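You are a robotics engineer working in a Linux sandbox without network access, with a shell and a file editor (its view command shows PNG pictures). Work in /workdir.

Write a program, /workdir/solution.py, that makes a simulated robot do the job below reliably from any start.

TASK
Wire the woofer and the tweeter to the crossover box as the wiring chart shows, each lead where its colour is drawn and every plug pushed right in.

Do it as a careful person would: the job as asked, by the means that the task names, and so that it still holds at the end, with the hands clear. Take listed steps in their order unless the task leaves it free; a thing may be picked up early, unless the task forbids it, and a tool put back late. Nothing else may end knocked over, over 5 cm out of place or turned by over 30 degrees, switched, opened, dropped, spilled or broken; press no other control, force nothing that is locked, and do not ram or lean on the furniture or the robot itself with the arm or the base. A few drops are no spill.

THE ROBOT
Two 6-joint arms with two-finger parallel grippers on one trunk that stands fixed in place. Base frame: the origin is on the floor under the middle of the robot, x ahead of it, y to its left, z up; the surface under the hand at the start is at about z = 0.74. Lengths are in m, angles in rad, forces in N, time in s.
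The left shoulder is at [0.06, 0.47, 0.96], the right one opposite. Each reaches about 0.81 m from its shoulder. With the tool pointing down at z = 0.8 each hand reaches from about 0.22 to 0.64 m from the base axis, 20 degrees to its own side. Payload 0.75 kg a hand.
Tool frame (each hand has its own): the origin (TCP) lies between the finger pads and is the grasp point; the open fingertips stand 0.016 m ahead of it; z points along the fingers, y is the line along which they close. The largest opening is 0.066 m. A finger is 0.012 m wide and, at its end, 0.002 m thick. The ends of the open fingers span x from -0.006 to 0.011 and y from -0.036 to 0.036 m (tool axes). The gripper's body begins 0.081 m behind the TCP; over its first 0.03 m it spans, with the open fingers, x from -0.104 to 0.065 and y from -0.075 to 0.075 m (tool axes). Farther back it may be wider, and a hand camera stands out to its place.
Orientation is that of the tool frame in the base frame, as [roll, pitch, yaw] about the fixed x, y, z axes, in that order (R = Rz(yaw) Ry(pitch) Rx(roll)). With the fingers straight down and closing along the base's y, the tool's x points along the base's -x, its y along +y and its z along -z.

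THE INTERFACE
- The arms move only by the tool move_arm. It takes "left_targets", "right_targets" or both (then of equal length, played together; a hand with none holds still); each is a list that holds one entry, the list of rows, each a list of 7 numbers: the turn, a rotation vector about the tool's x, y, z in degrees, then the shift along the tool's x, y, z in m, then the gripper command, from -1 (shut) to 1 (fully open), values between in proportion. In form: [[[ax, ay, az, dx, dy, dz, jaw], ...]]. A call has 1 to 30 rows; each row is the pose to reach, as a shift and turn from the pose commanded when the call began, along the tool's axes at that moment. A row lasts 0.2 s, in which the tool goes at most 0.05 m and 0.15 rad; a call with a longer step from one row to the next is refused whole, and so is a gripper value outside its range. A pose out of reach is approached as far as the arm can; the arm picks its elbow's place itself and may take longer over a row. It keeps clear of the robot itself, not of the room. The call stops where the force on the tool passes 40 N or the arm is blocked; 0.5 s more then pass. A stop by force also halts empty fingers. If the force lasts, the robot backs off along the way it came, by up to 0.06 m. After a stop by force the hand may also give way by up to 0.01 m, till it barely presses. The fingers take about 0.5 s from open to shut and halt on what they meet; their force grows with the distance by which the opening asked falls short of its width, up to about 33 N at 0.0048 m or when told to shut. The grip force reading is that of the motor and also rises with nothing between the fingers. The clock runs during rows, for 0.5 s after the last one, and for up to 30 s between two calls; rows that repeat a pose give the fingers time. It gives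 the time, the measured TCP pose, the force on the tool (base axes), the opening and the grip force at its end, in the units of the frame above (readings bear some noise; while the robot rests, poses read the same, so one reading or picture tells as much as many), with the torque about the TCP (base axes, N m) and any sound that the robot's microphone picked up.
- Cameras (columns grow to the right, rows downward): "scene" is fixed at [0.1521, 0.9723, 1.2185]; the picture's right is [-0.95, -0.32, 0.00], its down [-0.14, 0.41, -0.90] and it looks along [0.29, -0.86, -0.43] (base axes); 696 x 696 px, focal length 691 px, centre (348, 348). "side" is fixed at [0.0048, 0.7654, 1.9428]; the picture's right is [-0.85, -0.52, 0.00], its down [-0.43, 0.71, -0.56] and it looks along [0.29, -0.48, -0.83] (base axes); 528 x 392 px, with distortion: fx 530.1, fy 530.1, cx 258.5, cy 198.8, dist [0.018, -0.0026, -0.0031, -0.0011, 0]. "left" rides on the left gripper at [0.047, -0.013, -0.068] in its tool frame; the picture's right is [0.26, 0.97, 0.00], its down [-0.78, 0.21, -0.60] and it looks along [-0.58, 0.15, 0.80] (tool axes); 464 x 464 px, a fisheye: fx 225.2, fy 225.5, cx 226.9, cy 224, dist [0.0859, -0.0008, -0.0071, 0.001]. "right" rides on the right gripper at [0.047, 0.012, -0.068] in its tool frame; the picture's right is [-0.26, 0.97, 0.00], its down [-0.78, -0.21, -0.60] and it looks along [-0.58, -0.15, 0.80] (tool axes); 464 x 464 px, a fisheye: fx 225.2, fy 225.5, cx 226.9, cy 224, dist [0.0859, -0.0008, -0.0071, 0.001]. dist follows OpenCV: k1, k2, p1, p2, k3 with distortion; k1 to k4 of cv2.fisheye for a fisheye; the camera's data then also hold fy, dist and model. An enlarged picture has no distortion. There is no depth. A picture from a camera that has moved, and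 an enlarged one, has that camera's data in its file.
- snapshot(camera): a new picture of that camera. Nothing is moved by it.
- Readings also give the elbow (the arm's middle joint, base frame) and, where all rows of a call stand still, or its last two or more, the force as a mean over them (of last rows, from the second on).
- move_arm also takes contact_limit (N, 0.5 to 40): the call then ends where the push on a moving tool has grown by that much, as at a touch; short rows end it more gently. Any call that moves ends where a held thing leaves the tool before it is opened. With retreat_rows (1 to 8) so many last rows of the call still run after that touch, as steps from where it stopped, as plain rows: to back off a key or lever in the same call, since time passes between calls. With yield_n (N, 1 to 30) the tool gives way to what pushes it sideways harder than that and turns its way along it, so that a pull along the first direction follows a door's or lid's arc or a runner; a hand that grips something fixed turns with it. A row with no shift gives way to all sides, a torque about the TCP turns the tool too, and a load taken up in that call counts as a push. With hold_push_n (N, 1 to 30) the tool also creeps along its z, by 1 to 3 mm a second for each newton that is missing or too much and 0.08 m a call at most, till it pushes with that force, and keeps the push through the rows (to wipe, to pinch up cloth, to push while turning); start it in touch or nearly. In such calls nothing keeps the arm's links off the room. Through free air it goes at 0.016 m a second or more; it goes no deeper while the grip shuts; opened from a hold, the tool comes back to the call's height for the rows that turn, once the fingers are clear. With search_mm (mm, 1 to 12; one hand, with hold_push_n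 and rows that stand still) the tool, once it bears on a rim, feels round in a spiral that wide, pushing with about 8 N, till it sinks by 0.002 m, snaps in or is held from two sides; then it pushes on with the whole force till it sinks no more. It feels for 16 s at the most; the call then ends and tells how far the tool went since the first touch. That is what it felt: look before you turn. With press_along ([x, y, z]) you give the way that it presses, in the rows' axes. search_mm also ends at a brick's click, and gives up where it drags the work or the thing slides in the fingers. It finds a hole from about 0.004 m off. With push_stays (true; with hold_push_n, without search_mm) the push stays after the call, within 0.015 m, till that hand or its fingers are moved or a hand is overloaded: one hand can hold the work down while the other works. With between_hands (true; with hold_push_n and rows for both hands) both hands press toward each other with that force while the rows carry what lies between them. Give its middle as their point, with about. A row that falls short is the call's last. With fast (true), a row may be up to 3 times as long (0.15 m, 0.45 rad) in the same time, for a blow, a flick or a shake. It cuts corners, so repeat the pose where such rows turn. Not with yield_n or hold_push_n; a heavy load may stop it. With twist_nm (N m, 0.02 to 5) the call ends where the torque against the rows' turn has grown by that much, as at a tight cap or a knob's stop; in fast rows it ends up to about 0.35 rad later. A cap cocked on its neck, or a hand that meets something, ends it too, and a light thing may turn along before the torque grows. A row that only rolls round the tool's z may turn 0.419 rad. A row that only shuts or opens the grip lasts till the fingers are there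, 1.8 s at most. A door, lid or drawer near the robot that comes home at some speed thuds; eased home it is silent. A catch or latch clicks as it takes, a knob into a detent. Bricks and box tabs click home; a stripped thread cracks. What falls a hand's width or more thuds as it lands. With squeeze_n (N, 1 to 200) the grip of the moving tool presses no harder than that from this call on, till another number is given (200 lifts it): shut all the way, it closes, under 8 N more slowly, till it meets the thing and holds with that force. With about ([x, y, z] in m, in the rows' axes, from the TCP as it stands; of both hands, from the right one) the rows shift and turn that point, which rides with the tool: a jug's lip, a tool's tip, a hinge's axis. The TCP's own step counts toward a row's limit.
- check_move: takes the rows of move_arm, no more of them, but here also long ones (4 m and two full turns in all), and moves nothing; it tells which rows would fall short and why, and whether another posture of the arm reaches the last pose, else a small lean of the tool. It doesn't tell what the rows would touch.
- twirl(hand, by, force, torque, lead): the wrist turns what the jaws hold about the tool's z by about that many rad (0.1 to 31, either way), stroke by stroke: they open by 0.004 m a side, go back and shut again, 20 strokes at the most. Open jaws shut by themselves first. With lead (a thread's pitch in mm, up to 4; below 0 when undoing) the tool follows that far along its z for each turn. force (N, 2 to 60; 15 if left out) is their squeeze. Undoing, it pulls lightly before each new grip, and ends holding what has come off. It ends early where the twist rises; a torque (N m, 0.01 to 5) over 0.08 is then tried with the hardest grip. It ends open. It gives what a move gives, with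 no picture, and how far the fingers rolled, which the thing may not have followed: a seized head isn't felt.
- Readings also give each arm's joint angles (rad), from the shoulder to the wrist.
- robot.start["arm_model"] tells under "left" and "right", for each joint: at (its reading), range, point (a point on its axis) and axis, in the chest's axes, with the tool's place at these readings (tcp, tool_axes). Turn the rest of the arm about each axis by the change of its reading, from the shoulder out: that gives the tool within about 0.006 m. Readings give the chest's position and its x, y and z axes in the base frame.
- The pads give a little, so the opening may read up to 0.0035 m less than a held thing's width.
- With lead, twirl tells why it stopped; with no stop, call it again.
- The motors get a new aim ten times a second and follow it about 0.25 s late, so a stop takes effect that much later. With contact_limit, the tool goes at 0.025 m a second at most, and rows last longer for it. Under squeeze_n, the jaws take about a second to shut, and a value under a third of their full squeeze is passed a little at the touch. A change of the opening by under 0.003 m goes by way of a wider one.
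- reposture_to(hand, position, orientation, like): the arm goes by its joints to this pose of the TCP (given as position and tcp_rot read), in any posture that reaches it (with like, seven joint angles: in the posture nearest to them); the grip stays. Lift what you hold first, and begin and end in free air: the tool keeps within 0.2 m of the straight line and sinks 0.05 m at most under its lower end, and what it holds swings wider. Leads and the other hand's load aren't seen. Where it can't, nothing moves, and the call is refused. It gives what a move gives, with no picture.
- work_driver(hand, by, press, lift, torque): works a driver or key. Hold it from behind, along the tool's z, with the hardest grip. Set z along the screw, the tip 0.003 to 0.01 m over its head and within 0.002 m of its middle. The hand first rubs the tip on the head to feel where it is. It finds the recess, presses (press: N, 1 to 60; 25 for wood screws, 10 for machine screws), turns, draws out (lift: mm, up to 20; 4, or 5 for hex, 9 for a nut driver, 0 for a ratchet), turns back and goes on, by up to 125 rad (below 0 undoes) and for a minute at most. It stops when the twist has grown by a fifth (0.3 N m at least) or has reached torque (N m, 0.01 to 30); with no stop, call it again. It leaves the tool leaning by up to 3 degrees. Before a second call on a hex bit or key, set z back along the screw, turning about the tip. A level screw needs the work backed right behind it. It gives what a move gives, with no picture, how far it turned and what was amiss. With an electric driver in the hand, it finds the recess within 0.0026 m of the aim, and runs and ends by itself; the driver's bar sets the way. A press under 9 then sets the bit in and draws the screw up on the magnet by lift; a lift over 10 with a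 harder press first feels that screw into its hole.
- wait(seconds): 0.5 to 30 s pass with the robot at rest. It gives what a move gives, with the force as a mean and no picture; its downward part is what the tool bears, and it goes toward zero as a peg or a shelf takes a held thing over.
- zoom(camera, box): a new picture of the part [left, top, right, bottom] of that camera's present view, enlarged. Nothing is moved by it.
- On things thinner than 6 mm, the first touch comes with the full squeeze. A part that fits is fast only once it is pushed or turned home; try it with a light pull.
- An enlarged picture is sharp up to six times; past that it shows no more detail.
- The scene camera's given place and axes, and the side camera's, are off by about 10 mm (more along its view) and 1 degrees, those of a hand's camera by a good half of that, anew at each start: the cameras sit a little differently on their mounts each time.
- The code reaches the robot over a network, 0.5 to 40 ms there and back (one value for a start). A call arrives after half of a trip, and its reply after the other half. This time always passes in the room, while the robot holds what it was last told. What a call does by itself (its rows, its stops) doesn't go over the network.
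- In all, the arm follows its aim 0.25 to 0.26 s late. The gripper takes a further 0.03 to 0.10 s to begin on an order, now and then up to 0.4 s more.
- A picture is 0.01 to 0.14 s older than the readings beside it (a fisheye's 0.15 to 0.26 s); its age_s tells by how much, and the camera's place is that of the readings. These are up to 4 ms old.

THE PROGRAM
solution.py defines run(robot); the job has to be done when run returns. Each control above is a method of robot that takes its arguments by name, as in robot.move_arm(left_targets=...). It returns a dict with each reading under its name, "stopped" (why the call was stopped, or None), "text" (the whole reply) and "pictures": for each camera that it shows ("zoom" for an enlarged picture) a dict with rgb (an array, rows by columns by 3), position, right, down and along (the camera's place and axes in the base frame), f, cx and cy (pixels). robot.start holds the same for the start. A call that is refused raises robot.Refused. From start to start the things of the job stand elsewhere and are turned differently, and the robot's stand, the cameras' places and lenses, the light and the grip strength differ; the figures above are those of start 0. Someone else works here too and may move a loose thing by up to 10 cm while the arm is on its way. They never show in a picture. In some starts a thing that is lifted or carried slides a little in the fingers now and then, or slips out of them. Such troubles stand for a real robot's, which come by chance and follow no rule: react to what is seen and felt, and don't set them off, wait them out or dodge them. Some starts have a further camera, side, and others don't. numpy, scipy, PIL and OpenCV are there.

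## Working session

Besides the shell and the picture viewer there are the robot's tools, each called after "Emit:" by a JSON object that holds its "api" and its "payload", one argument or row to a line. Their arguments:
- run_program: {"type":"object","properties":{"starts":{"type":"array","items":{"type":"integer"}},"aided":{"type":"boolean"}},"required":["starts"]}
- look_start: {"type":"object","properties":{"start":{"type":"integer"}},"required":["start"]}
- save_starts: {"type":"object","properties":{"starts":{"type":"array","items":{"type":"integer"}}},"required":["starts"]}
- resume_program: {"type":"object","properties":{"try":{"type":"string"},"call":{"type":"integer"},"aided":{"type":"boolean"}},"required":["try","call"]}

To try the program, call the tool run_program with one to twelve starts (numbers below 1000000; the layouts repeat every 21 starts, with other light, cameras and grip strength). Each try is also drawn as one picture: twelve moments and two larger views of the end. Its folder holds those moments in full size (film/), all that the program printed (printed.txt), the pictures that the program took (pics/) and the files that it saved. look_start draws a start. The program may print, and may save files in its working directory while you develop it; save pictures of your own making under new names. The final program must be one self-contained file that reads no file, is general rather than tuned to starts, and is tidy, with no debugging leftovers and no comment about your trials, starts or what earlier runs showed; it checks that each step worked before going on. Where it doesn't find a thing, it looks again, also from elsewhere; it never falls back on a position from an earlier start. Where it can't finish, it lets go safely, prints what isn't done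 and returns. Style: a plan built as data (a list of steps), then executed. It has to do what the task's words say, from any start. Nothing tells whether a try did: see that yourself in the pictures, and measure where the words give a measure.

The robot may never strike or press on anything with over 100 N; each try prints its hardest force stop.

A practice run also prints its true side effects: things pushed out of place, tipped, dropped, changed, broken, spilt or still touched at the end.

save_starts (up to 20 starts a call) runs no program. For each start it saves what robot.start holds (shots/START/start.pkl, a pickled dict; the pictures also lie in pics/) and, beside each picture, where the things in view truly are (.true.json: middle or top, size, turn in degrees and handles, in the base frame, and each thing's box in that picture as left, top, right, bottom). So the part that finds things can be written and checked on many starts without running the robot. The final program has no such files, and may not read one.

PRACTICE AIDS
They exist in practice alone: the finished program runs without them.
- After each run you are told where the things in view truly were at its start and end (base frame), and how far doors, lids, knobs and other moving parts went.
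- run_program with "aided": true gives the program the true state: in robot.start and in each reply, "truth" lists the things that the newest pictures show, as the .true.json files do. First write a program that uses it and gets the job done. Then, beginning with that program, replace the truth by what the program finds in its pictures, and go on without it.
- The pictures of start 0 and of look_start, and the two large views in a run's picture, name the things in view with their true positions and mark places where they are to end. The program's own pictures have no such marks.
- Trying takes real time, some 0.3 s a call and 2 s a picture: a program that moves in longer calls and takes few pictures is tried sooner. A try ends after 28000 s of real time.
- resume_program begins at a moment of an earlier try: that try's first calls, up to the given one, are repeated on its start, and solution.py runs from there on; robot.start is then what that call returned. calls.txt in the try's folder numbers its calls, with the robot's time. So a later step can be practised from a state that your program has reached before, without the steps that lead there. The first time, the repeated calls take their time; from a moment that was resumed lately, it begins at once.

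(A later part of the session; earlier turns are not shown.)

```bash
cd /workdir/dev; cat d_job.py
```

```text
# ---------------------------------------------------------------- the job

CLEAR = TABLE + 0.125
NAMES = [box + pole for box in ("woofer", "LOW", "HIGH", "tweeter") for pole in (" +", " -")]
CROSSOVER = (1, 2)
HALF_FRONTS = (0.08, 0.066, 0.066, 0.08)
BOX_TOP = 0.05
LIKELY = 0.58  # the score from which a plug counts as found
# Where the pin is aimed, to the left of and above a socket's middle, one try after the other.
AIMS = MM * np.array([[0, 0.4], [0, 1.4], [0, 0.4], [0, 2.6], [-1.5, 0.4], [1.5, 0.4], [0, -1.4]])
# The rows from which the hands look the table over: x, the pitch in degrees, and the places to either side.
SWEEPS = ((0.31, 12, (0.06, 0.24, 0.42)), (0.38, 20, (0.0, 0.15, 0.33)), (0.27, 2, (0.13, 0.33, 0.53)))
# The hand's way with a lead hanging from it, from where the far plug is to lie; y is toward the held plug's socket.
DANGLING = np.array([[-0.02, 0, 0.2], [0.05, -0.02, 0.41], [0.05, -0.02, 0.34], [0, 0, 0.24], [0, 0.11, 0.12]])
PATIENCE = 3000  # s after which no step is repeated


class Job:
    """What is known of the bench, and the things that the robot does there. Sockets count from 0 at the left."""

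    def __init__(self, robot):
        self.robot = robot
        self.arms = [Arm(robot, "left"), Arm(robot, "right")]
        self.working = None
        self.hold = None
        self.pairs = []
        self.chart = None
        self.loose = {colour: [] for colour in COLOURS}  # (score, pose) of the plugs on the table, the surest first
        self.missed = []  # where a plug was thought to lie and did not
        self.gaps = {}  # for each socket with a plug in it, how much of the pin shows
        self.begun = set()  # the sockets at which a plug has been pushed
        self.takes = Counter()  # for each socket, how often in a row the taking of its plug has been begun
        self.fumbles = Counter()
        self.grips_tried = Counter()
        self.presses = Counter()
        self.snags = Counter()
        self.crossings = Counter()
        self.laid = []  # where plugs have been laid down

    # ------------------------------------------------------------ the bench as known

    @property
    def time(self):
        return max(arm.reply["t"] for arm in self.arms)

    def socket(self, index):
        return self.pairs[index // 2] @ pose((0, SOCKET_SIDE * (1 - 2 * (index % 2)), 0))

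    def plugged(self, index):
        """The pose of the plug that sticks in a socket."""
        return self.socket(index) @ pose((-self.gaps[index], 0, 0)) @ SEATED

    def plugged_solids(self):
        return [apply(self.plugged(index), solid * [1.05, 1.3, 1.3])
                for index in self.gaps for solid in PLUG_SOLIDS[:2]]

    def is_home(self, index):
        """Whether a plug is right in. One that has been pressed home again gets the benefit of the doubt."""
        return self.gaps.get(index, PIN) < (1.1 if self.presses[index] else 0.65) * MM

    def sticks_out(self, index):
        return index in self.gaps and not self.is_home(index)

    def open_sockets(self, colour):
        return [index for index in range(8) if self.chart[index] == colour and index not in self.gaps]

    def ends(self, colour):
        """The poses of a lead's plugs, as far as they are known."""
        return ([self.plugged(index) for index in self.gaps if self.chart[index] == colour]
                + [plug for score, plug in self.loose[colour] if score >= LIKELY])

    def on_bench(self, points, margin=2 * MM):
        """Which points lie on the open table, at least so far before the boxes."""
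        free = (np.abs(points[:, 1]) < 0.65) & (points[:, 0] > 0.15)
        for pair in self.pairs:
            local = apply(inv(pair), points)
            free &= (local[:, 0] < -margin) | (np.abs(local[:, 1]) > 0.11 + margin)
        return free & (points[:, 0] < max(pair[0, 3] for pair in self.pairs) + 0.06)

    def room(self, points):
        """The least distance from these points to the boxes."""
        gaps = []
        for pair, half in zip(self.pairs, HALF_FRONTS):
            x, y, z = apply(inv(pair), points).T
            gaps.append(np.max([-x, np.abs(y) - half, z - BOX_TOP], 0).min())
        return min(gaps)

    # ------------------------------------------------------------ choosing holds and places

    def socket_holds(self, index):
        """For each arm and pitch, the easiest way to push a plug into a socket; the easier ones of these."""
        holds = []
        for arm in self.arms:
            for pitch in np.array([16, 21, 26, 31, 37]) * DEG:
                in_hand, choices = plug_in_hand(pitch), []
                for lean in np.array([0, 10, 20, 28]) * DEG * -arm.outward:
                    pushed = self.socket(index) @ pose((15 * MM, 0, 0), (lean, 0, 0)) @ SEATED @ inv(in_hand)
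                    strain = max(arm.strain(shifted(pushed, by)) for by in ((0, 0, 0), (-0.03, 0, 0.075)))
                    choices.append(Hold(strain + 1.2 * pitch ** 2 + 2 * lean ** 2, arm, index, in_hand, lean))
                holds.append(easiest(choices))
        return [hold for hold in holds if hold.cost < easiest(holds).cost + 0.9]

    def best_hold(self, plug, holds, skews=(-24, -12, 12, 24)):
        """Of these holds, the easiest when the plug has first to be taken from where it lies."""
        others = [other for colour in COLOURS for other in self.ends(colour) if 1e-6 < apart(other, plug) < 0.1]
        fixed = [self.plugged(index) @ pose((x, 0, 0)) for index in self.gaps for x in (4 * MM, -14 * MM)
                 if apart(self.plugged(index), plug) < 0.15]
        ways = [(0, AJAR, 0), (0, 17 * MM, 0.25)] + [(skew * DEG, AJAR, (skew / 45) ** 2) for skew in skews]
        choices = []
        for hold in holds:
            for skew, opening, cost in ways:
                choice = replace(hold, skew=skew, opening=opening)
                tool = choice.tool_at(plug)
                points = hand_points(tool, opening)
                room = min(self.room(points), room_by_plugs(points, fixed))
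                choice.cost += cost + 2 * max(0, 1 - room / (4 * MM)) ** 2
                choice.cost += 0.3 * np.clip(1 - room_by_plugs(points, others) / (3 * MM), 0, 2) ** 2
                if not choices or choice.cost < easiest(choices).cost:
                    choice.cost += 0.7 * max(hold.arm.strain(drawn_up(tool, height)) for height in (0, 0.08)) ** 1.5
                    choices.append(choice)
        return easiest(choices)

    def moving_hold(self, plug, index):
        """A hold on the barrel, the sleeve, the pin or the cable by which to move a plug; each time another one."""
        holds = {}
        for back in np.array([2, 10, 20, -22, 34]) * MM:
            choices = [Hold(pitch ** 2, arm, index, plug_in_hand(pitch, back))
                       for arm in self.arms for pitch in np.array([3, 16, 26, 37]) * DEG]
            holds[back] = self.best_hold(plug, choices, skews=(-24, 24) * int(back == 2 * MM))
        back = min(holds, key=lambda back: holds[back].cost + 15 * abs(back) + 0.7 * self.grips_tried[index, back])
        self.grips_tried[index, back] += 1
        return holds[back]

    def free_spot(self, hold, foreseen):
        """A place for the plug in the hand, handy for its socket and clear of other leads, present and foreseen."""
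        colour, here = self.chart[hold.index], (hold.arm.tool @ hold.plug)[:3, 3]
        lines = [lead_line(*self.ends(other)) for other in COLOURS if other != colour and len(self.ends(other)) == 2]
        others = [plug for other in COLOURS if other != colour for _, plug in self.loose[other]]
        side, holds = 1 if hold.index == self.chart.index(colour) else -1, self.socket_holds(hold.index)

        def rough_cost(spot):
            cost = 2 * np.linalg.norm(spot[:2, 3] - here[:2]) + 2 * apart(spot, self.socket(hold.index))
            cost += 1.5 * nearness(spot, foreseen, 0.035) + sum(0.6 * nearness(spot, [line], 0.025) for line in lines)
            cost += sum(0.3 * np.exp(-(apart(spot, tried) / 0.04) ** 2) for tried in self.laid)
            for twin in self.ends(colour):
                cost += 30 * (max(0, apart(spot, twin) - 0.25) + max(0, 0.04 - side * (spot[1, 3] - twin[1, 3])))
            return cost + hold.arm.strain(shifted(spot @ inv(hold.taken), (0, 0, 0.06)))

        def full_cost(spot):
            own = [lead_line(spot, twin) for twin in self.ends(colour)]
            covering = sum(0.6 * nearness(plug, own, 0.03) for plug in others)
            return rough_cost(spot) + covering + self.best_hold(spot, holds, skews=()).cost

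        places = grid(self.socket(hold.index)[0, 3] + np.arange(-8, 0) * 0.022, here[1] + span(0.18, 0.02),
                      [TABLE + HALF_WIDTH])
        places = places[self.on_bench(places, 0.065) & ~self.on_bench(places, 0.125)]
        spots = sorted((level(place, yaw) for place in places for yaw in span(20 * DEG, 20 * DEG)), key=rough_cost)
        return min(spots[:40], key=full_cost, default=lying(hold.arm.tool @ hold.taken))

    # ------------------------------------------------------------ getting about

    def park(self, arm):
        arm.travel(hand_pose((0.32, 0.44 * arm.outward, 0.97), pitch=10 * DEG), CLEAR + 0.03, FULL_OPENING)

    def use(self, arm):
        """Makes room for this arm."""
        if self.working not in (None, arm):
            self.park(self.working)
        self.working = arm
        return arm

    def clear_hands(self):
        if self.working:
            self.park(self.working)
        self.working = None

    def let_go(self):
        """After a trouble: leaves the plug in its socket or lays it down, and lifts the open hand."""
        arm, hold = self.working, self.hold
        if arm is None:
            return
        try:
            if hold:
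                arm.grip(0)
                if arm.opening > 2 * MM and not (hold.index in self.gaps and self.tip()[0] > 7 * MM):
                    self.gaps.pop(hold.index, None)
                    self.lay_down()
        finally:
            self.hold = None
            arm.grip(max(AJAR, arm.opening))
            arm.go(shifted(arm.tool, (-0.008, 0, max(0.01, CLEAR - arm.tool[2, 3]))), pace=0.02)

    # ------------------------------------------------------------ looking round

    def calibrate_cameras(self):
        for arm in self.arms:
            self.park(arm)
            for turn in (25, -50, 0):
                picture = self.robot.snapshot(camera=arm.side)["pictures"][arm.side]
                mount = calibrate_mount(picture, arm.mount, arm.opening)
                if mount is not None:
                    arm.mount = mount
                    break
                arm.go(arm.tool @ pose(turn=(0, 0, turn * DEG)))
            else:
                raise Trouble(f"the {arm.side} camera does not show its fingers")

    def find_boxes(self):
        sightings = []
        for x, places in ((0.36, (0.29, 0.07)), (0.33, (0.4, 0.17))):
            for arm in self.arms:
                for y in np.multiply(places, arm.outward):
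                    self.use(arm).travel(hand_pose((x, y, 0.88), pitch=42 * DEG), CLEAR, FULL_OPENING)
                    for side in (0.075, -0.075):
                        view = arm.look(np.array([0.52, y + side, TABLE + SOCKET_HEIGHT]), 0.26)
                        sightings += [Sighting(arm, fit) for fit in find_pairs(view)]
            if len(group_sightings(sightings)) == 4:
                break
        else:
            raise Trouble("the four pairs of sockets are not all in sight")
        self.pairs = calibrate(self.arms, sightings)
        for arm in self.arms[::-1]:
            for pair in self.pairs[::-arm.outward]:
                spot = pair @ hand_pose((-0.085, 0, 0.05), pitch=22 * DEG)
                if arm.strain(spot) < 1:
                    self.use(arm).travel(spot, CLEAR)
                    sightings += [Sighting(arm, fit) for fit in find_pairs(arm.look(pair[:3, 3] - (0, 0, 0.01), 0.14))]
        self.pairs = calibrate(self.arms, sightings)
        note("pairs", pairs=self.pairs, n=len(sightings), offsets=[a.offsets for a in self.arms])  #DEV
        if len(self.pairs) != 4 or abs(apart(*self.pairs[1:3]) - 0.128) > 0.012:
            raise Trouble("the sockets seen are not those of a crossover between two speakers")

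    def read_wiring(self):
        crossover = upright((self.pairs[1] + self.pairs[2]) / 2)
        for arm in sorted(self.arms, key=lambda arm: -arm.outward * crossover[1, 3]):
            for back, yaw in ((0.14, 0), (0.2, 8), (0.2, -8)):
                spot = hand_pose((-back, -0.02 * arm.outward, 0.14), (yaw - 5 * arm.outward) * DEG, 35 * DEG)
                self.use(arm).travel(crossover @ spot, CLEAR, FULL_OPENING)
                self.chart = read_chart(arm.look(apply(crossover, (0.25, 0, 0.13)), 0.48), crossover)
                if self.chart:
                    return
        raise Trouble("the wiring chart could not be read")

    def doubt(self, colour, plug):
        """What speaks against a plug there: it was missed there, or would lie in a box, far aside or off its lead."""
        aside = plug[0, 3] < 0.22 or not self.pairs[3][1, 3] - 0.15 < plug[1, 3] < self.pairs[0][1, 3] + 0.15
        in_box = self.room(plug[None, :3, 3]) < 3.5 * MM
        too_far = any(apart(plug, self.plugged(index)) > CABLE_LENGTH + 0.06
                      for index in self.gaps if self.chart[index] == colour)
        return 0.1 * sum(apart(plug, spot) < 0.02 for spot in self.missed) + 0.2 * (aside or in_box) + too_far

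    def note_plugs(self, view, colours):
        """Adds what a view shows to the loose plugs."""
        view.hidden += hull_mask(view, self.plugged_solids(), 1)
        found = find_plugs(view, colours, self.on_bench)
        note("plugs", found=[(c, s, f.pose, f.share) for c, s, f in found], fits=[(f.pose, f.points, f.good, f.seen) for _, _, f in found])  #DEV
        for colour in colours:
            fresh = [(score - self.doubt(colour, fit.pose), lying(fit.pose))
                     for seen, score, fit in found if seen == colour]
            kept = []
            for score, plug in sorted(fresh + self.loose[colour], key=lambda entry: -entry[0]):
                offsets = [apply(inv(other), plug[:3, 3]) for _, other in kept]
                if score > 0.45 and all(np.linalg.norm(offset / (3, 1, 1)) > 0.011 for offset in offsets):
                    kept.append((score, plug))
            self.loose[colour] = kept[:len(self.open_sockets(colour))]

    def find_leads(self, colours=tuple(COLOURS), near=0.5):
        """Looks the table over, beginning near that y, till the loose plugs of these colours are found."""

        def lacking(sure):
            return [c for c in colours if sum(score > sure for score, _ in self.loose[c]) < len(self.open_sockets(c))]

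        self.loose.update({colour: [] for colour in colours})
        for x, pitch, places in SWEEPS:
            for y in sorted(set(places) | set(np.negative(places)), key=lambda y: abs(y - near)):
< truncated lines 278-495 >
...chart[hold.index]} plug")

    def lay_down(self, foreseen=()):
        """Lays the plug in the hand at a free place."""
        hold, arm = self.hold, self.hold.arm
        if self.tip()[0] > -0.03:
            arm.go(arm.tool @ pose(-0.035 * hold.plug[:3, 0]), pace=0.012, rest=0)
        spot = self.free_spot(hold, foreseen)
        note("lay", spot=spot, at=arm.tool @ hold.plug)  #DEV
        self.laid.append(spot)
        self.carry(arm.route(spot @ inv(hold.taken), TABLE + 0.085))
        self.put_down(spot)

    def check_hold(self):
        """Sees that the plug is in the hand, and how it sits there."""
        arm, colour = self.hold.arm, self.chart[self.hold.index]
        if not 9 * MM < arm.opening < 14.5 * MM:
            raise Trouble(f"the fingers are {arm.opening / MM:.0f} mm apart, which is not the width of a plug")
        guess = arm.tool @ squared_up(self.hold.plug)
        view = arm.look(apply(guess, (3 * MM, 0, 0)), 0.07)
        fit = fit_plug(view, colour, guess, [1.5 * MM, 0.3 * MM, 0.7 * MM, 2 * DEG, 1.5 * DEG, 0.7 * DEG])
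        if fit.share < 0.75 or abs(fit.change[4]) > 2.5 * DEG:
            fit = track_plug(view, colour, guess, grid(span(8 * MM, MM), [0], span(3 * MM, MM)),
                             grid([0], span(25 * DEG, 5 * DEG), [0]),
                             [4 * MM, 0.3 * MM, 1.5 * MM, 2 * DEG, 8 * DEG, 0.7 * DEG])
        note("fit", what="hold", fits=[(fit.pose, fit.points, fit.good, fit.seen)], held=inv(arm.tool) @ fit.pose, share=fit.share, cov=fit.covariance, change=fit.change, pose=fit.pose, colour=colour)  #DEV
        if fit.share < 0.5:
            raise Trouble(f"the {colour} plug does not show between the fingers as it should")
        if unit(fit.pose[:3, 3] - view.place[:3, 3]) @ fit.pose[:3, 0] > np.cos(18 * DEG):
            raise Trouble(f"the {colour} plug sits too steeply in the fingers")
        self.hold.plug = inv(arm.tool) @ fit.pose
        crowded = (arm.opening > 12.2 * MM and fit.share < 0.88) or covered_share(view, colour, fit.pose) > 0.33
        if crowded and self.crossings[self.hold.index] < 3:
            self.crossings[self.hold.index] += 1
            self.fumbles[self.hold.index] = 0
            raise Trouble(f"another lead seems to be between the fingers with the {colour} plug")

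    def take(self, index):
        """Takes the plug for a socket. One that lies badly or has just been fumbled is first laid somewhere better."""
        plug, holds = self.come_over(index), self.socket_holds(index)
        self.fumbles[index] += 1
        for moves in range(2):
            fumbled = moves == 0 and self.fumbles[index] % 2 == 0
            if fumbled or self.best_hold(plug, holds).cost > easiest(holds).cost + 1.5 + moves:
                self.grasp(plug, self.moving_hold(plug, index))
                self.lay_down()
                plug = self.come_over(index)
        self.grasp(plug, self.best_hold(plug, holds))
        self.check_hold()
        if abs((inv(self.hold.taken) @ self.hold.plug)[0, 3]) > 7 * MM:
            raise Trouble(f"the fingers hold the {self.chart[index]} plug too near an end")
        self.fumbles[index] = 0

    # ------------------------------------------------------------ plugging in

    def tool_for(self, *tip):
        """The tool's pose that has the pin along the socket's axis, with its tip there in the socket's frame."""
        return self.socket(self.hold.index) @ pose(tip - TIP, (self.hold.lean, 0, 0)) @ inv(self.hold.plug)

    def tip(self):
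        return apply(inv(self.socket(self.hold.index)) @ self.hold.arm.tool @ self.hold.plug, TIP)

    def finger_room(self, tool):
        return self.room(hand_points(tool, 2 * HALF_WIDTH))

    def run_up(self, depths, aim):
        """Steps along the axis through free air.

        Gives the way that shoulder and elbow mostly turn meanwhile, and the force that their friction then shows.
        """
        arm, forces = self.hold.arm, {}
        for depth in depths:
            arm.go(self.tool_for(depth, *aim), pace=0.006, gain=0.7)
            note("step", what="run", tip=self.tip(), force=arm.force)  #DEV
            forces.setdefault(tuple(arm.heading[1:3]), []).append(arm.force)
        heading = max(forces, key=lambda heading: len(forces[heading]))
        return heading, np.mean(forces[heading][-3:], 0)

    def push(self, aim, heading, drag):
        """Pushes the plug in step by step till it has snapped home, giving way sideways once the pin is in.

        Gives how much of the pin is thought to show then, or None if the pin has met the socket's rim.
        """
        arm, axes = self.hold.arm, self.socket(self.hold.index)[:3, :3]
        sag, tip, load, owed, since_snap = arm.sag, self.tip(), np.zeros(3), 0, 0
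        try:
            for _ in range(30):
                entered = tip[0] > 4 * MM
                if entered and tuple(arm.heading[1:3]) == heading:
                    arm.give_way(axes @ (np.clip(load, -5, 5) * (0, 0.9, 1.3)))
                deeper = self.tool_for(tip[0] + 2.5 * MM, *(tip[1:] if entered else aim))
                arm.go(deeper, pace=0.006, gain=0.8, free=False)
                gained, tip = self.tip()[0] - tip[0], self.tip()
                load = axes.T @ (arm.force - drag)
                owed += 2.5 * MM - gained
                since_snap += since_snap > 0 or arm.heard("snap")
                note("step", what="push", tip=tip, force=load, owed=owed)  #DEV
                if since_snap > 3 or (since_snap > 1 and load[0] < -12):
                    break
                if since_snap == 0 and tip[0] < 7 * MM and owed > (5.5 if tip[0] < 3.2 * MM else 10) * MM:
                    return None
                too_hard = load[0] < -26 or np.linalg.norm(arm.force) > (30 if tip[0] > PIN else 33)
                if too_hard or (since_snap == 0 and tip[0] > PIN + 7 * MM) or self.finger_room(arm.tool) < 0:
                    break
            return 0 if since_snap else max(2 * MM, PIN - tip[0])
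        finally:
            arm.relax(sag)

    def put_in(self):
        arm, index = self.hold.arm, self.hold.index
        self.carry(arm.route(self.tool_for(-0.035, 0, 0.075), CLEAR))
        for aim in AIMS:
            arm.go(self.tool_for(-0.022, 0, 0.075), self.tool_for(0.002, 0, 0.075))
            self.sight_pair(arm, index)
            arm.go(self.tool_for(-0.024, 0, 0.065), self.tool_for(-0.03, *aim), self.tool_for(-0.02, *aim), pace=0.02)
            self.check_hold()
            half_in = self.tool_for(PIN / 2, 0, 0)
            if self.finger_room(half_in) < 2 * MM or arm.strain(half_in) > self.hold.cost + 1:
                raise Trouble(f"the {self.chart[index]} plug has slid too far in the fingers")
            heading, drag = self.run_up(MM * np.array([-14, -9, -5, -2]), aim)
            self.begun.add(index)
            self.gaps[index] = PIN / 2
            gap = self.push(aim, heading, drag)
            if gap is not None:
                return self.leave(gap)
            arm.go(self.tool_for(-0.02, *self.tip()[1:]), pace=0.008, rest=0)
            del self.gaps[index]
        raise Trouble(f"the {self.chart[index]} plug does not find the socket {NAMES[index]}")

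    def leave(self, gap):
        """Lets go of a plug in its socket, and looks how far it is in."""
        arm, index = self.hold.arm, self.hold.index
        self.hold, self.gaps[index] = None, gap
        arm.grip(AJAR)
        arm.go(shifted(arm.tool, (-0.004, 0, 0.025)), pace=0.015, rest=0)
        arm.go(shifted(arm.tool, (-0.002, 0, 0.035)), opening=FULL_OPENING, rest=3)
        self.measure_gap(self.sight_pair(arm, index), index)

    def take_in_socket(self, index):
        """Takes hold of a plug that sticks in its socket; gives what the run-up to it has shown."""
        hold, depth = easiest(self.socket_holds(index)), PIN - self.gaps[index]
        arm, self.hold = self.use(hold.arm), hold
        arm.travel(self.tool_for(depth - 0.012, 0, 0.03), CLEAR - 0.02, AJAR, rest=1)
        arm.go(self.tool_for(depth - 0.012, 0, 0), pace=0.01, rest=0)
        heading, drag = self.run_up(depth + MM * np.array([-7, -3, 0]), (0, 0))
        hold.plug = hold.plug @ pose((depth - self.tip()[0], 0, 0))
        arm.grip(0)
        return heading, drag

    def press_home(self, index):
        self.presses[index] += 1
        gap = self.push((0, 0), *self.take_in_socket(index))
        self.leave(self.gaps[index] if gap is None else gap)

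    def pull_out(self, index):
        """Draws a plug out of its socket and keeps it in the hand. A box that slides along instead is pushed back."""
        snapped, self.presses[index] = self.is_home(index), 0
        self.take_in_socket(index)
        arm, sag = self.hold.arm, self.hold.arm.sag
        arm.go(self.tool_for(-4 * MM, 0, 0), pace=0.004, gain=0, free=False)
        note("pulled", heard=arm.reply.get("heard"), tip=self.tip(), force=arm.force)  #DEV
        if snapped and not arm.heard("pop"):
            arm.go(self.tool_for(PIN + 4 * MM, 0, 0), pace=0.004, gain=0, free=False)
            note("pulled", heard=arm.reply.get("heard"), tip=self.tip(), force=arm.force)  #DEV
            arm.relax(sag)
            self.leave(self.gaps[index])
            raise Trouble(f"the {self.chart[index]} plug does not come out of the socket {NAMES[index]}")
        arm.go(self.tool_for(-0.02, 0, 0), pace=0.008)
        self.check_hold()
        del self.gaps[index]

    def lay_out(self, index):
        """Lifts a lead by its other end till the plug for a socket hangs free, and lays it out afresh."""
        colour = self.chart[index]
        twin = next(end for end in range(8) if self.chart[end] == colour and end != index)
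        if twin in self.gaps:
            self.inspect(twin)
        if twin in self.gaps:
            self.pull_out(twin)
        else:
            plug = self.come_over(twin)
            self.grasp(plug, self.moving_hold(plug, twin))
        arm, self.loose[colour] = self.hold.arm, []
        spot = self.free_spot(replace(self.hold, index=index), ())
        places = spot[:3, 3] + DANGLING * (1, np.sign(index - twin), 1)
        ways = [[hand_pose(place, pitch=pitch * DEG) for place in places] for pitch in (20, 30, 40, 50)]
        self.carry(min(ways, key=lambda way: max(map(arm.strain, way))), limit=6.5)
        self.loose[colour] = [(LIKELY, spot)]
        self.lay_down()

    # ------------------------------------------------------------ the steps

    def connect(self, index):
        """Sees to it that the plug which the chart shows at a socket is right in."""
        if index in self.begun and not self.is_home(index):
            self.inspect(index)
        if self.gaps.get(index, 0) > 2 * MM and self.presses[index] >= 4:
            self.pull_out(index)
            self.lay_down()
        if index not in self.gaps:
            self.takes[index] += 1
            if self.takes[index] % 7 == 0:
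                self.lay_out(index)
            self.take(index)
            self.takes[index] = 0
            self.put_in()
        for _ in range(2):
            if self.sticks_out(index):
                self.press_home(index)
        if not self.is_home(index):
            raise Trouble(f"the {self.chart[index]} plug is not right in the socket {NAMES[index]}")

    def foresee(self, index, earlier):
        """The lines of the other leads that get laid anew by wiring the earlier sockets."""
        ends = [self.socket(end) @ SEATED if end in (*earlier, *self.gaps) else self.plug_for(end) for end in range(8)]
        colours = {self.chart[end] for end in earlier if end not in self.gaps} - {self.chart[index]}
        return [lead_line(*(T for T, own in zip(ends, self.chart) if own == colour)) for colour in colours]

    def make_way(self, index, earlier):
        """Moves the plug for a socket aside if wiring the earlier sockets would lay a lead on it."""
        if index in self.gaps or all(end in self.gaps for end in earlier):
            return
        plug = self.come_over(index)
        foreseen = self.foresee(index, earlier)
        if clearance(plug, foreseen) < 0.034:
            self.grasp(plug, self.moving_hold(plug, index))
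            self.lay_down(foreseen)

    def wiring_steps(self):
        lies = [self.plug_for(index) for index in range(8)]
        order = wiring_order(self.chart, lies, [self.socket(index) @ SEATED for index in range(8)])

        def threatened(index, earlier):
            return clearance(lies[index], self.foresee(index, earlier)) < 0.05

        waiting = {index: order[:rank] for rank, index in enumerate(order) if threatened(index, order[:rank])}
        steps = []
        for rank, index in enumerate(order):
            for other in [other for other in waiting if threatened(other, order[:rank + 1])]:
                earlier = waiting.pop(other)
                steps.append(Step(f"the plug for {NAMES[other]} out of the way", self.make_way, (other, earlier)))
            steps.append(Step(f"the {self.chart[index]} plug in {NAMES[index]}", self.connect, (index,)))
        return steps


# ---------------------------------------------------------------- the plan

Step = namedtuple("Step", "name action arguments", defaults=[()])


def execute(job, plan, tries):
    """Runs the steps, each up to so many times; gives those that did not work."""
    failed, troubles = [], (Trouble, job.robot.Refused, ValueError, cv2.error)
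    for step in plan:
        for _ in range(tries if job.time < PATIENCE else 1):
            try:
                note("step", what="begin", name=step.name)  #DEV
                step.action(*step.arguments)
                break
            except troubles as trouble:
                print(f"{step.name}: {trouble}")
                note("trouble", text=f"{step.name}: {trouble}")  #DEV
                try:
                    job.let_go()
                except troubles as trouble:
                    print(f"letting go: {trouble}")
                    note("trouble", text=f"letting go: {trouble}")  #DEV
        else:
            failed.append(step)
    return failed


def run(robot):
    job = Job(robot)
    survey = [Step("the hand cameras", job.calibrate_cameras), Step("the boxes", job.find_boxes),
              Step("the chart", job.read_wiring), Step("the leads", job.find_leads)]
    if not any(execute(job, [step], 3) for step in survey):
        wiring = job.wiring_steps()
        checks = [Step(f"a look at {NAMES[index][:-2]}", job.inspect, (index, index + 1)) for index in (6, 4, 2, 0)]
        for _ in range(5):
            execute(job, wiring, 4)
            execute(job, checks, 2)
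            if all(map(job.is_home, range(8))) or job.time > PATIENCE:
                break
    execute(job, [Step("the hands clear", job.clear_hands)], 2)
    undone = [NAMES[index] for index in range(8) if not job.is_home(index)]
    print("Not done: the plugs for " + ", ".join(undone) if undone else "All eight plugs are right in.")
```

```bash
cd /workdir/dev; sed -n 276,497p d_job.py
```

```text
        for x, pitch, places in SWEEPS:
            for y in sorted(set(places) | set(np.negative(places)), key=lambda y: abs(y - near)):
                arm = self.use(self.arms[int(y < 0)])
                arm.travel(hand_pose((x, y, 0.92), pitch=pitch * DEG), CLEAR, FULL_OPENING)
                self.note_plugs(arm.look(), lacking(0.8))
                if not lacking(0.65):
                    break
            note("loose", loose=self.loose)  #DEV
            if not lacking(LIKELY):
                return
        if lacking(0):
            self.missed.clear()
            raise Trouble(f"not all {' and '.join(lacking(0))} plugs are in sight")

    def plug_for(self, index):
        """Where the plug for a socket lies: of a lead's two, the left one goes to the left socket."""
        colour = self.chart[index]
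        if len(self.loose[colour]) < len(self.open_sockets(colour)):
            self.find_leads([colour], self.socket(index)[1, 3])
        plugs = sorted((plug for _, plug in self.loose[colour]), key=lambda T: -T[1, 3])
        return plugs[self.open_sockets(colour).index(index)]

    def seek_pair(self, view, own, reach):
        """The pose in a view of the pair with this number, within reach of where it was; None if it does not show."""
        pair, near, far, view = self.pairs[own], reach < 0.01, reach > 0.1, copy(view)
        plugs = self.plugged_solids()
        if self.hold:
            in_hand = [apply(self.hold.arm.tool @ self.hold.plug, solid) for solid in PLUG_SOLIDS]
            view.hidden = view.hidden + hull_mask(view, in_hand, 2)
        if near:
            view.hidden = view.hidden + hull_mask(view, plugs, 2)
        steps = span(reach, 1.5 * MM if near else 2.5 * MM)
        moves = grid(steps, steps, span(2 * MM * near, 2 * MM), span(0 if near else min(8 * reach, 0.4), 5 * DEG))
        poses = np.array([pair @ level(move[:3], move[3]) for move in moves])
        scores = pair_scores(view, poses)
        if far and own in CROSSOVER:
            scores += 0.5 * pair_scores(view, poses @ inv(pair) @ self.pairs[3 - own])
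        guess = poses[np.argmax(scores)]
        if not near:
            view.hidden = view.hidden + hull_mask(view, [apply(guess @ inv(pair), solid) for solid in plugs])
        fit = fit_pair(view, guess, [5 * MM, 5 * MM, 2 * MM, 0.5 * DEG, 0.5 * DEG, 2 * DEG])
        note("fit", what="pair", fits=[(fit.pose, fit.points, fit.good, fit.seen)], change=np.r_[(inv(pair) @ fit.pose)[:3, 3], turn_of(inv(pair) @ fit.pose)], share=fit.share, cov=fit.covariance, score=scores.max(), pose=fit.pose, index=own)  #DEV
        plain = fit.share > 0.6 and fit.good.sum() >= (22 if fit.share >= (0.7 if far else 0.85) else 45)
        as_known = fit.share > 0.4 and fit.good.sum() >= 22 and scores.max() > 0.35 and apart(pair, fit.pose) < 2 * MM
        within = np.abs(apply(inv(pair), fit.pose[:3, 3])).max() < reach + 4 * MM
        return fit.pose if (plain and within) or as_known else None

    def sight_pair(self, arm, index):
        """Finds the pair with this socket again, from farther off if need be, and goes with it if it has moved."""
        own, known = index // 2, list(self.pairs)
        stand = inv(upright(self.pairs[own])) @ arm.tool
        for back, reach, size in ((0, 8 * MM, 0.125), (0.015, 20 * MM, 0.18), (0.1, 0.11, 0.36), (0.01, 8 * MM, 0.14)):
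            pair = self.pairs[own]
            if back:
                arm.travel(shifted(upright(pair) @ stand, (-back, 0, min(back, 0.04))), CLEAR)
            view = arm.look(apply(pair, (-0.008, 0, -0.008)), size)
            found = self.seek_pair(view, own, reach)
            if found is not None:
                if own in CROSSOVER:
                    self.pairs[3 - own] = upright(found) @ inv(upright(pair)) @ self.pairs[3 - own]
                self.pairs[own] = found
                if reach < 0.1:
                    return view
        self.pairs = known
        raise Trouble(f"the socket {NAMES[index]} is not in sight")

    def measure_gap(self, view, index):
        """Notes how much of the pin still shows at a socket, or that no plug is in it. Its lead may pull it askew."""
        view.hidden += hull_mask(view, [apply(self.socket(index), ring(0, 12.5))])
        track = partial(track_plug, view, self.chart[index], self.socket(index) @ SEATED, pin=False)
        depths, spread = np.arange(-14, 2) * MM, [10 * MM, 0.4 * MM, 0.4 * MM, 10 * DEG, 1.5 * DEG, 1.5 * DEG]
        fit = best_fit(track(grid(firsts, [0], [0]), [(0, 0, 0)], spread) for firsts in ([0], depths))
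        if fit.share < 0.85:
            askew = track(grid(depths, span(3 * MM, MM), [0]), grid([0], [0], span(8 * DEG, 4 * DEG)),
                          [10 * MM, 2 * MM, 0.4 * MM, 10 * DEG, 1.5 * DEG, 5 * DEG])
            fit = askew if askew.share > fit.share + 0.08 else fit
        note("fit", what="gap", fits=[(fit.pose, fit.points, fit.good, fit.seen)], change=fit.change, share=fit.share, index=index)  #DEV
        if fit.share > 0.55:
            self.gaps[index] = max(0, -fit.change[0])
        elif fit.share < 0.3 or self.sticks_out(index):
            self.gaps.pop(index, None)

    def inspect(self, *indices):
        """Looks at sockets of one pair from above."""
        hold = easiest(self.socket_holds(indices[0]))
        spot = self.socket(indices[0]) @ pose(turn=(hold.lean, 0, 0)) @ SEATED @ inv(hold.plug)
        aside = np.mean([self.socket(index)[:3, 3] for index in indices], 0) - self.socket(indices[0])[:3, 3]
        self.use(hold.arm).travel(shifted(spot, aside + (-0.006, 0, 0.07)), CLEAR, FULL_OPENING)
        view = self.sight_pair(hold.arm, indices[0])
        for index in indices:
            self.measure_gap(view, index)

    # ------------------------------------------------------------ taking a plug

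    def look_down(self, taker, plug, aside):
        """Looks down at a plug from so far to its side, if possible with the hand that is to take it."""
        facing = level(plug[:3, 3], np.clip(yaw_of(plug), -0.7, 0.7))
        spots = [(arm, facing @ hand_pose((-0.08 * pitch, aside, 0.115), pitch=pitch), pitch)
                 for arm in self.arms for pitch in np.array([16, 26, 37]) * DEG]
        arm, spot, _ = min(spots, key=lambda s: s[0].strain(s[1]) + 0.7 * (s[0] is not taker) + s[2] ** 2)
        note("down", strain=arm.strain(spot), aside=aside, plug=plug)  #DEV
        if arm.strain(spot) < 4:
            self.use(arm).travel(spot, CLEAR, FULL_OPENING)
            self.note_plugs(arm.look(plug[:3, 3], 0.26), [colour for colour in COLOURS if self.open_sockets(colour)])

    def come_over(self, index):
        """Brings a hand over the plug for a socket, and gives the plug's pose as seen from there."""
        colour, holds = self.chart[index], self.socket_holds(index)
        for _ in range(4):
            plug = self.plug_for(index)
            taker = self.best_hold(plug, holds).arm
            self.loose = {c: [(min(score, LIKELY), T) for score, T in found if apart(T, plug) > 0.05]
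                          for c, found in self.loose.items()}
            for aside in (0, 0.07, -0.07):
                self.look_down(taker, plug, aside)
                if len(self.ends(colour)) == 2:
                    break
            if all(apart(T, plug) > 0.03 for _, T in self.loose[colour]):
                self.missed.append(plug)
            elif len(self.loose[colour]) == len(self.open_sockets(colour)) and apart(self.plug_for(index), plug) < 0.03:
                return self.plug_for(index)
        raise Trouble(f"the {colour} plug could not be made out")

    def follow_plug(self, arm, colour, plug, reach):
        """The pose of a plug on the table, and its close view. It may lie tilted, turned or under another lead."""
        view = arm.look(plug[:3, 3], 0.075 + 2 * reach)
        near = (grid(span(reach, MM), span(reach, MM), [0]), grid([0], [0], span(9 * DEG, 3 * DEG)),
                [reach, reach, 1.2 * MM, 3 * DEG, 1.5 * DEG, 6 * DEG])
        fit = track_plug(view, colour, plug, *near)
        if fit.share < 0.75:
            wide = track_plug(view, colour, lying(plug),
                              grid(span(12 * MM, 1.5 * MM), span(12 * MM, 1.5 * MM), [0, 4 * MM]),
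                              grid([0], span(14 * DEG, 7 * DEG), span(30 * DEG, 5 * DEG)),
                              [12 * MM, 12 * MM, 3 * MM, 3 * DEG, 10 * DEG, 20 * DEG])
            fit = wide if wide.share > fit.share + 0.08 else fit
        if fit.share < 0.62:
            between_leads = copy(view)
            between_leads.hidden = view.hidden + cv2.dilate(other_leads(view, colour), np.ones((7, 7), np.uint8))
            covered = track_plug(between_leads, colour, plug, *near)
            fit = covered if covered.share > 0.65 and covered.good.sum() >= 9 else fit
        note("fit", what="follow", fits=[(fit.pose, fit.points, fit.good, fit.seen)], share=fit.share, change=fit.change, pose=fit.pose, colour=colour)  #DEV
        if fit.share < 0.5:
            raise Trouble(f"the {colour} plug is not where it lay")
        return fit.pose, view

    def way_back(self, view, plug, index):
        """The shift that gets a plug out from under other leads, short of drawing a plugged one taut."""
        length = np.clip(plug[0, 3] - self.socket(index)[0, 3] + 0.21, 0, 0.048)
        points = MM * np.r_[grid(span(36, 1), [0], [4]), grid(np.arange(-10, 0), span(10, 2), [4])]
        pixels, ahead = view.project(apply(plug, points)), points[:, 0] > 8 * MM
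        for colour in {self.chart[other] for other in self.gaps} - {self.chart[index]}:
            slack = CABLE_LENGTH - sum(apart(plug, end @ pose((-TAIL, 0, 0))) for end in self.ends(colour))
            shows = np.nan_to_num(sample(view.tint(colour) * (view.hidden < 0.5), pixels))
            if slack > 0 and shows[~ahead].max() >= max(0.5, shows[ahead].max()):
                length = min(length, max(0, slack - 0.03) / 1.6)
        return -length * (plug[:3, 0] if plug[0, 0] > 0.5 else np.eye(3)[0])

    def grasp(self, plug, hold):
        """Takes a plug off the table. The fingers come down shut, so that no other lead gets between them."""
        arm, colour = self.use(hold.arm), self.chart[hold.index]
        note("hold", index=hold.index, cost=hold.cost, side=hold.arm.side, plug=hold.plug, lean=hold.lean, skew=hold.skew, opening=hold.opening, at=plug)  #DEV
        if hold.cost > 4:
            raise Trouble(f"no hand can take the {colour} plug as it lies")
        arm.travel(drawn_up(hold.tool_at(plug), 0.07), CLEAR, 2 * MM)
        arm.go(drawn_up(hold.tool_at(plug), 0.019), pace=0.015, rest=1)
        arm.grip(hold.opening)
        seen, view = self.follow_plug(arm, colour, plug, 8 * MM)
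        arm.go(drawn_up(hold.tool_at(lying(seen)), 0.014), rest=2 * (hold.opening < AJAR))
        for _ in range(4):
            tool, sag = hold.tool_at(lying(seen)), arm.sag
            if abs(yaw_of(inv(plug) @ seen)) > 12 * DEG and self.room(hand_points(tool, hold.opening)) < 0:
                raise Trouble(f"the {colour} plug has been turned")
            arm.go(tool, pace=0.007, free=False)
            landed = arm.force[2] > 6
            if landed:
                arm.relax(sag)
            seen, view = self.follow_plug(arm, colour, seen, 4 * MM)
            miss = (inv(lying(seen)) @ arm.tool @ hold.taken)[:3, 3]
            if np.all(np.abs(miss) < MM * np.array([2.5, 2.5, 3.5 if landed else 1.8])):
                break
        if np.abs(miss).max() > 5 * MM:
            raise Trouble(f"the fingers do not get round the {colour} plug")
        self.hold, hold.plug = hold, squared_up(inv(arm.tool) @ seen)
        arm.grip(0)
        if arm.opening < 2 * MM:
            raise Trouble(f"the fingers have missed the {colour} plug")
        self.loose[colour] = [entry for entry in self.loose[colour] if entry[1] is not plug]
        back = self.way_back(view, lying(seen), hold.index)
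        note("back", back=back)  #DEV
        corners = [shifted(arm.tool, share * back + (0, 0, up))
                   for share, up in ((0.12, 0.004), (0.85, 0.008), (1, 0.045))]
        arm.go(corners[0], pace=0.012, rest=0, gain=0, free=False)
        self.carry(corners[1:], pace=0.012)

    def put_down(self, spot):
        arm, colour = self.hold.arm, self.chart[self.hold.index]
        tool = spot @ inv(self.hold.taken)
        arm.go(shifted(tool, (0, 0, np.clip(arm.tool[2, 3] - tool[2, 3], 0.005, 0.03))), rest=1)
        arm.go(shifted(tool, (0, 0, 2 * MM)), pace=0.008, rest=0)
        self.hold = None
        self.loose[colour] = (self.loose[colour] + [(LIKELY, spot)])[:len(self.open_sockets(colour))]
        arm.grip(AJAR)
        arm.go(drawn_up(arm.tool, 0.05), pace=0.015, rest=0)

    def carry(self, corners, pace=0.03, limit=4.0):
        """Carries the plug in the hand a little at a time. If a lead pulls at it, goes back and puts it down."""
        hold, arm, path = self.hold, self.hold.arm, [self.hold.arm.tool]
        for corner in corners:
            if not np.allclose(corner, path[-1]):
                path += between(path[-1], corner, 0.025, 0.4)
        for count, tool in enumerate(path[1:]):
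            arm.go(tool, pace=pace, rest=0, free=False)
            note("tug", tug=arm.tug, force=arm.force)  #DEV
            if arm.tug > limit + 1.5 * self.snags[hold.index]:
                self.snags[hold.index] += 1
                passed = [T for T in path[:count] if self.on_bench((T @ hold.taken)[None, :3, 3], 0.06)]
                slack = (path[:1] + passed)[-1]
                arm.go(slack, free=False)
                self.put_down(lying(slack @ hold.taken))
                raise Trouble(f"a lead pulls at the {self.chart[hold.index]} plug")

    def lay_down(self, foreseen=()):
```

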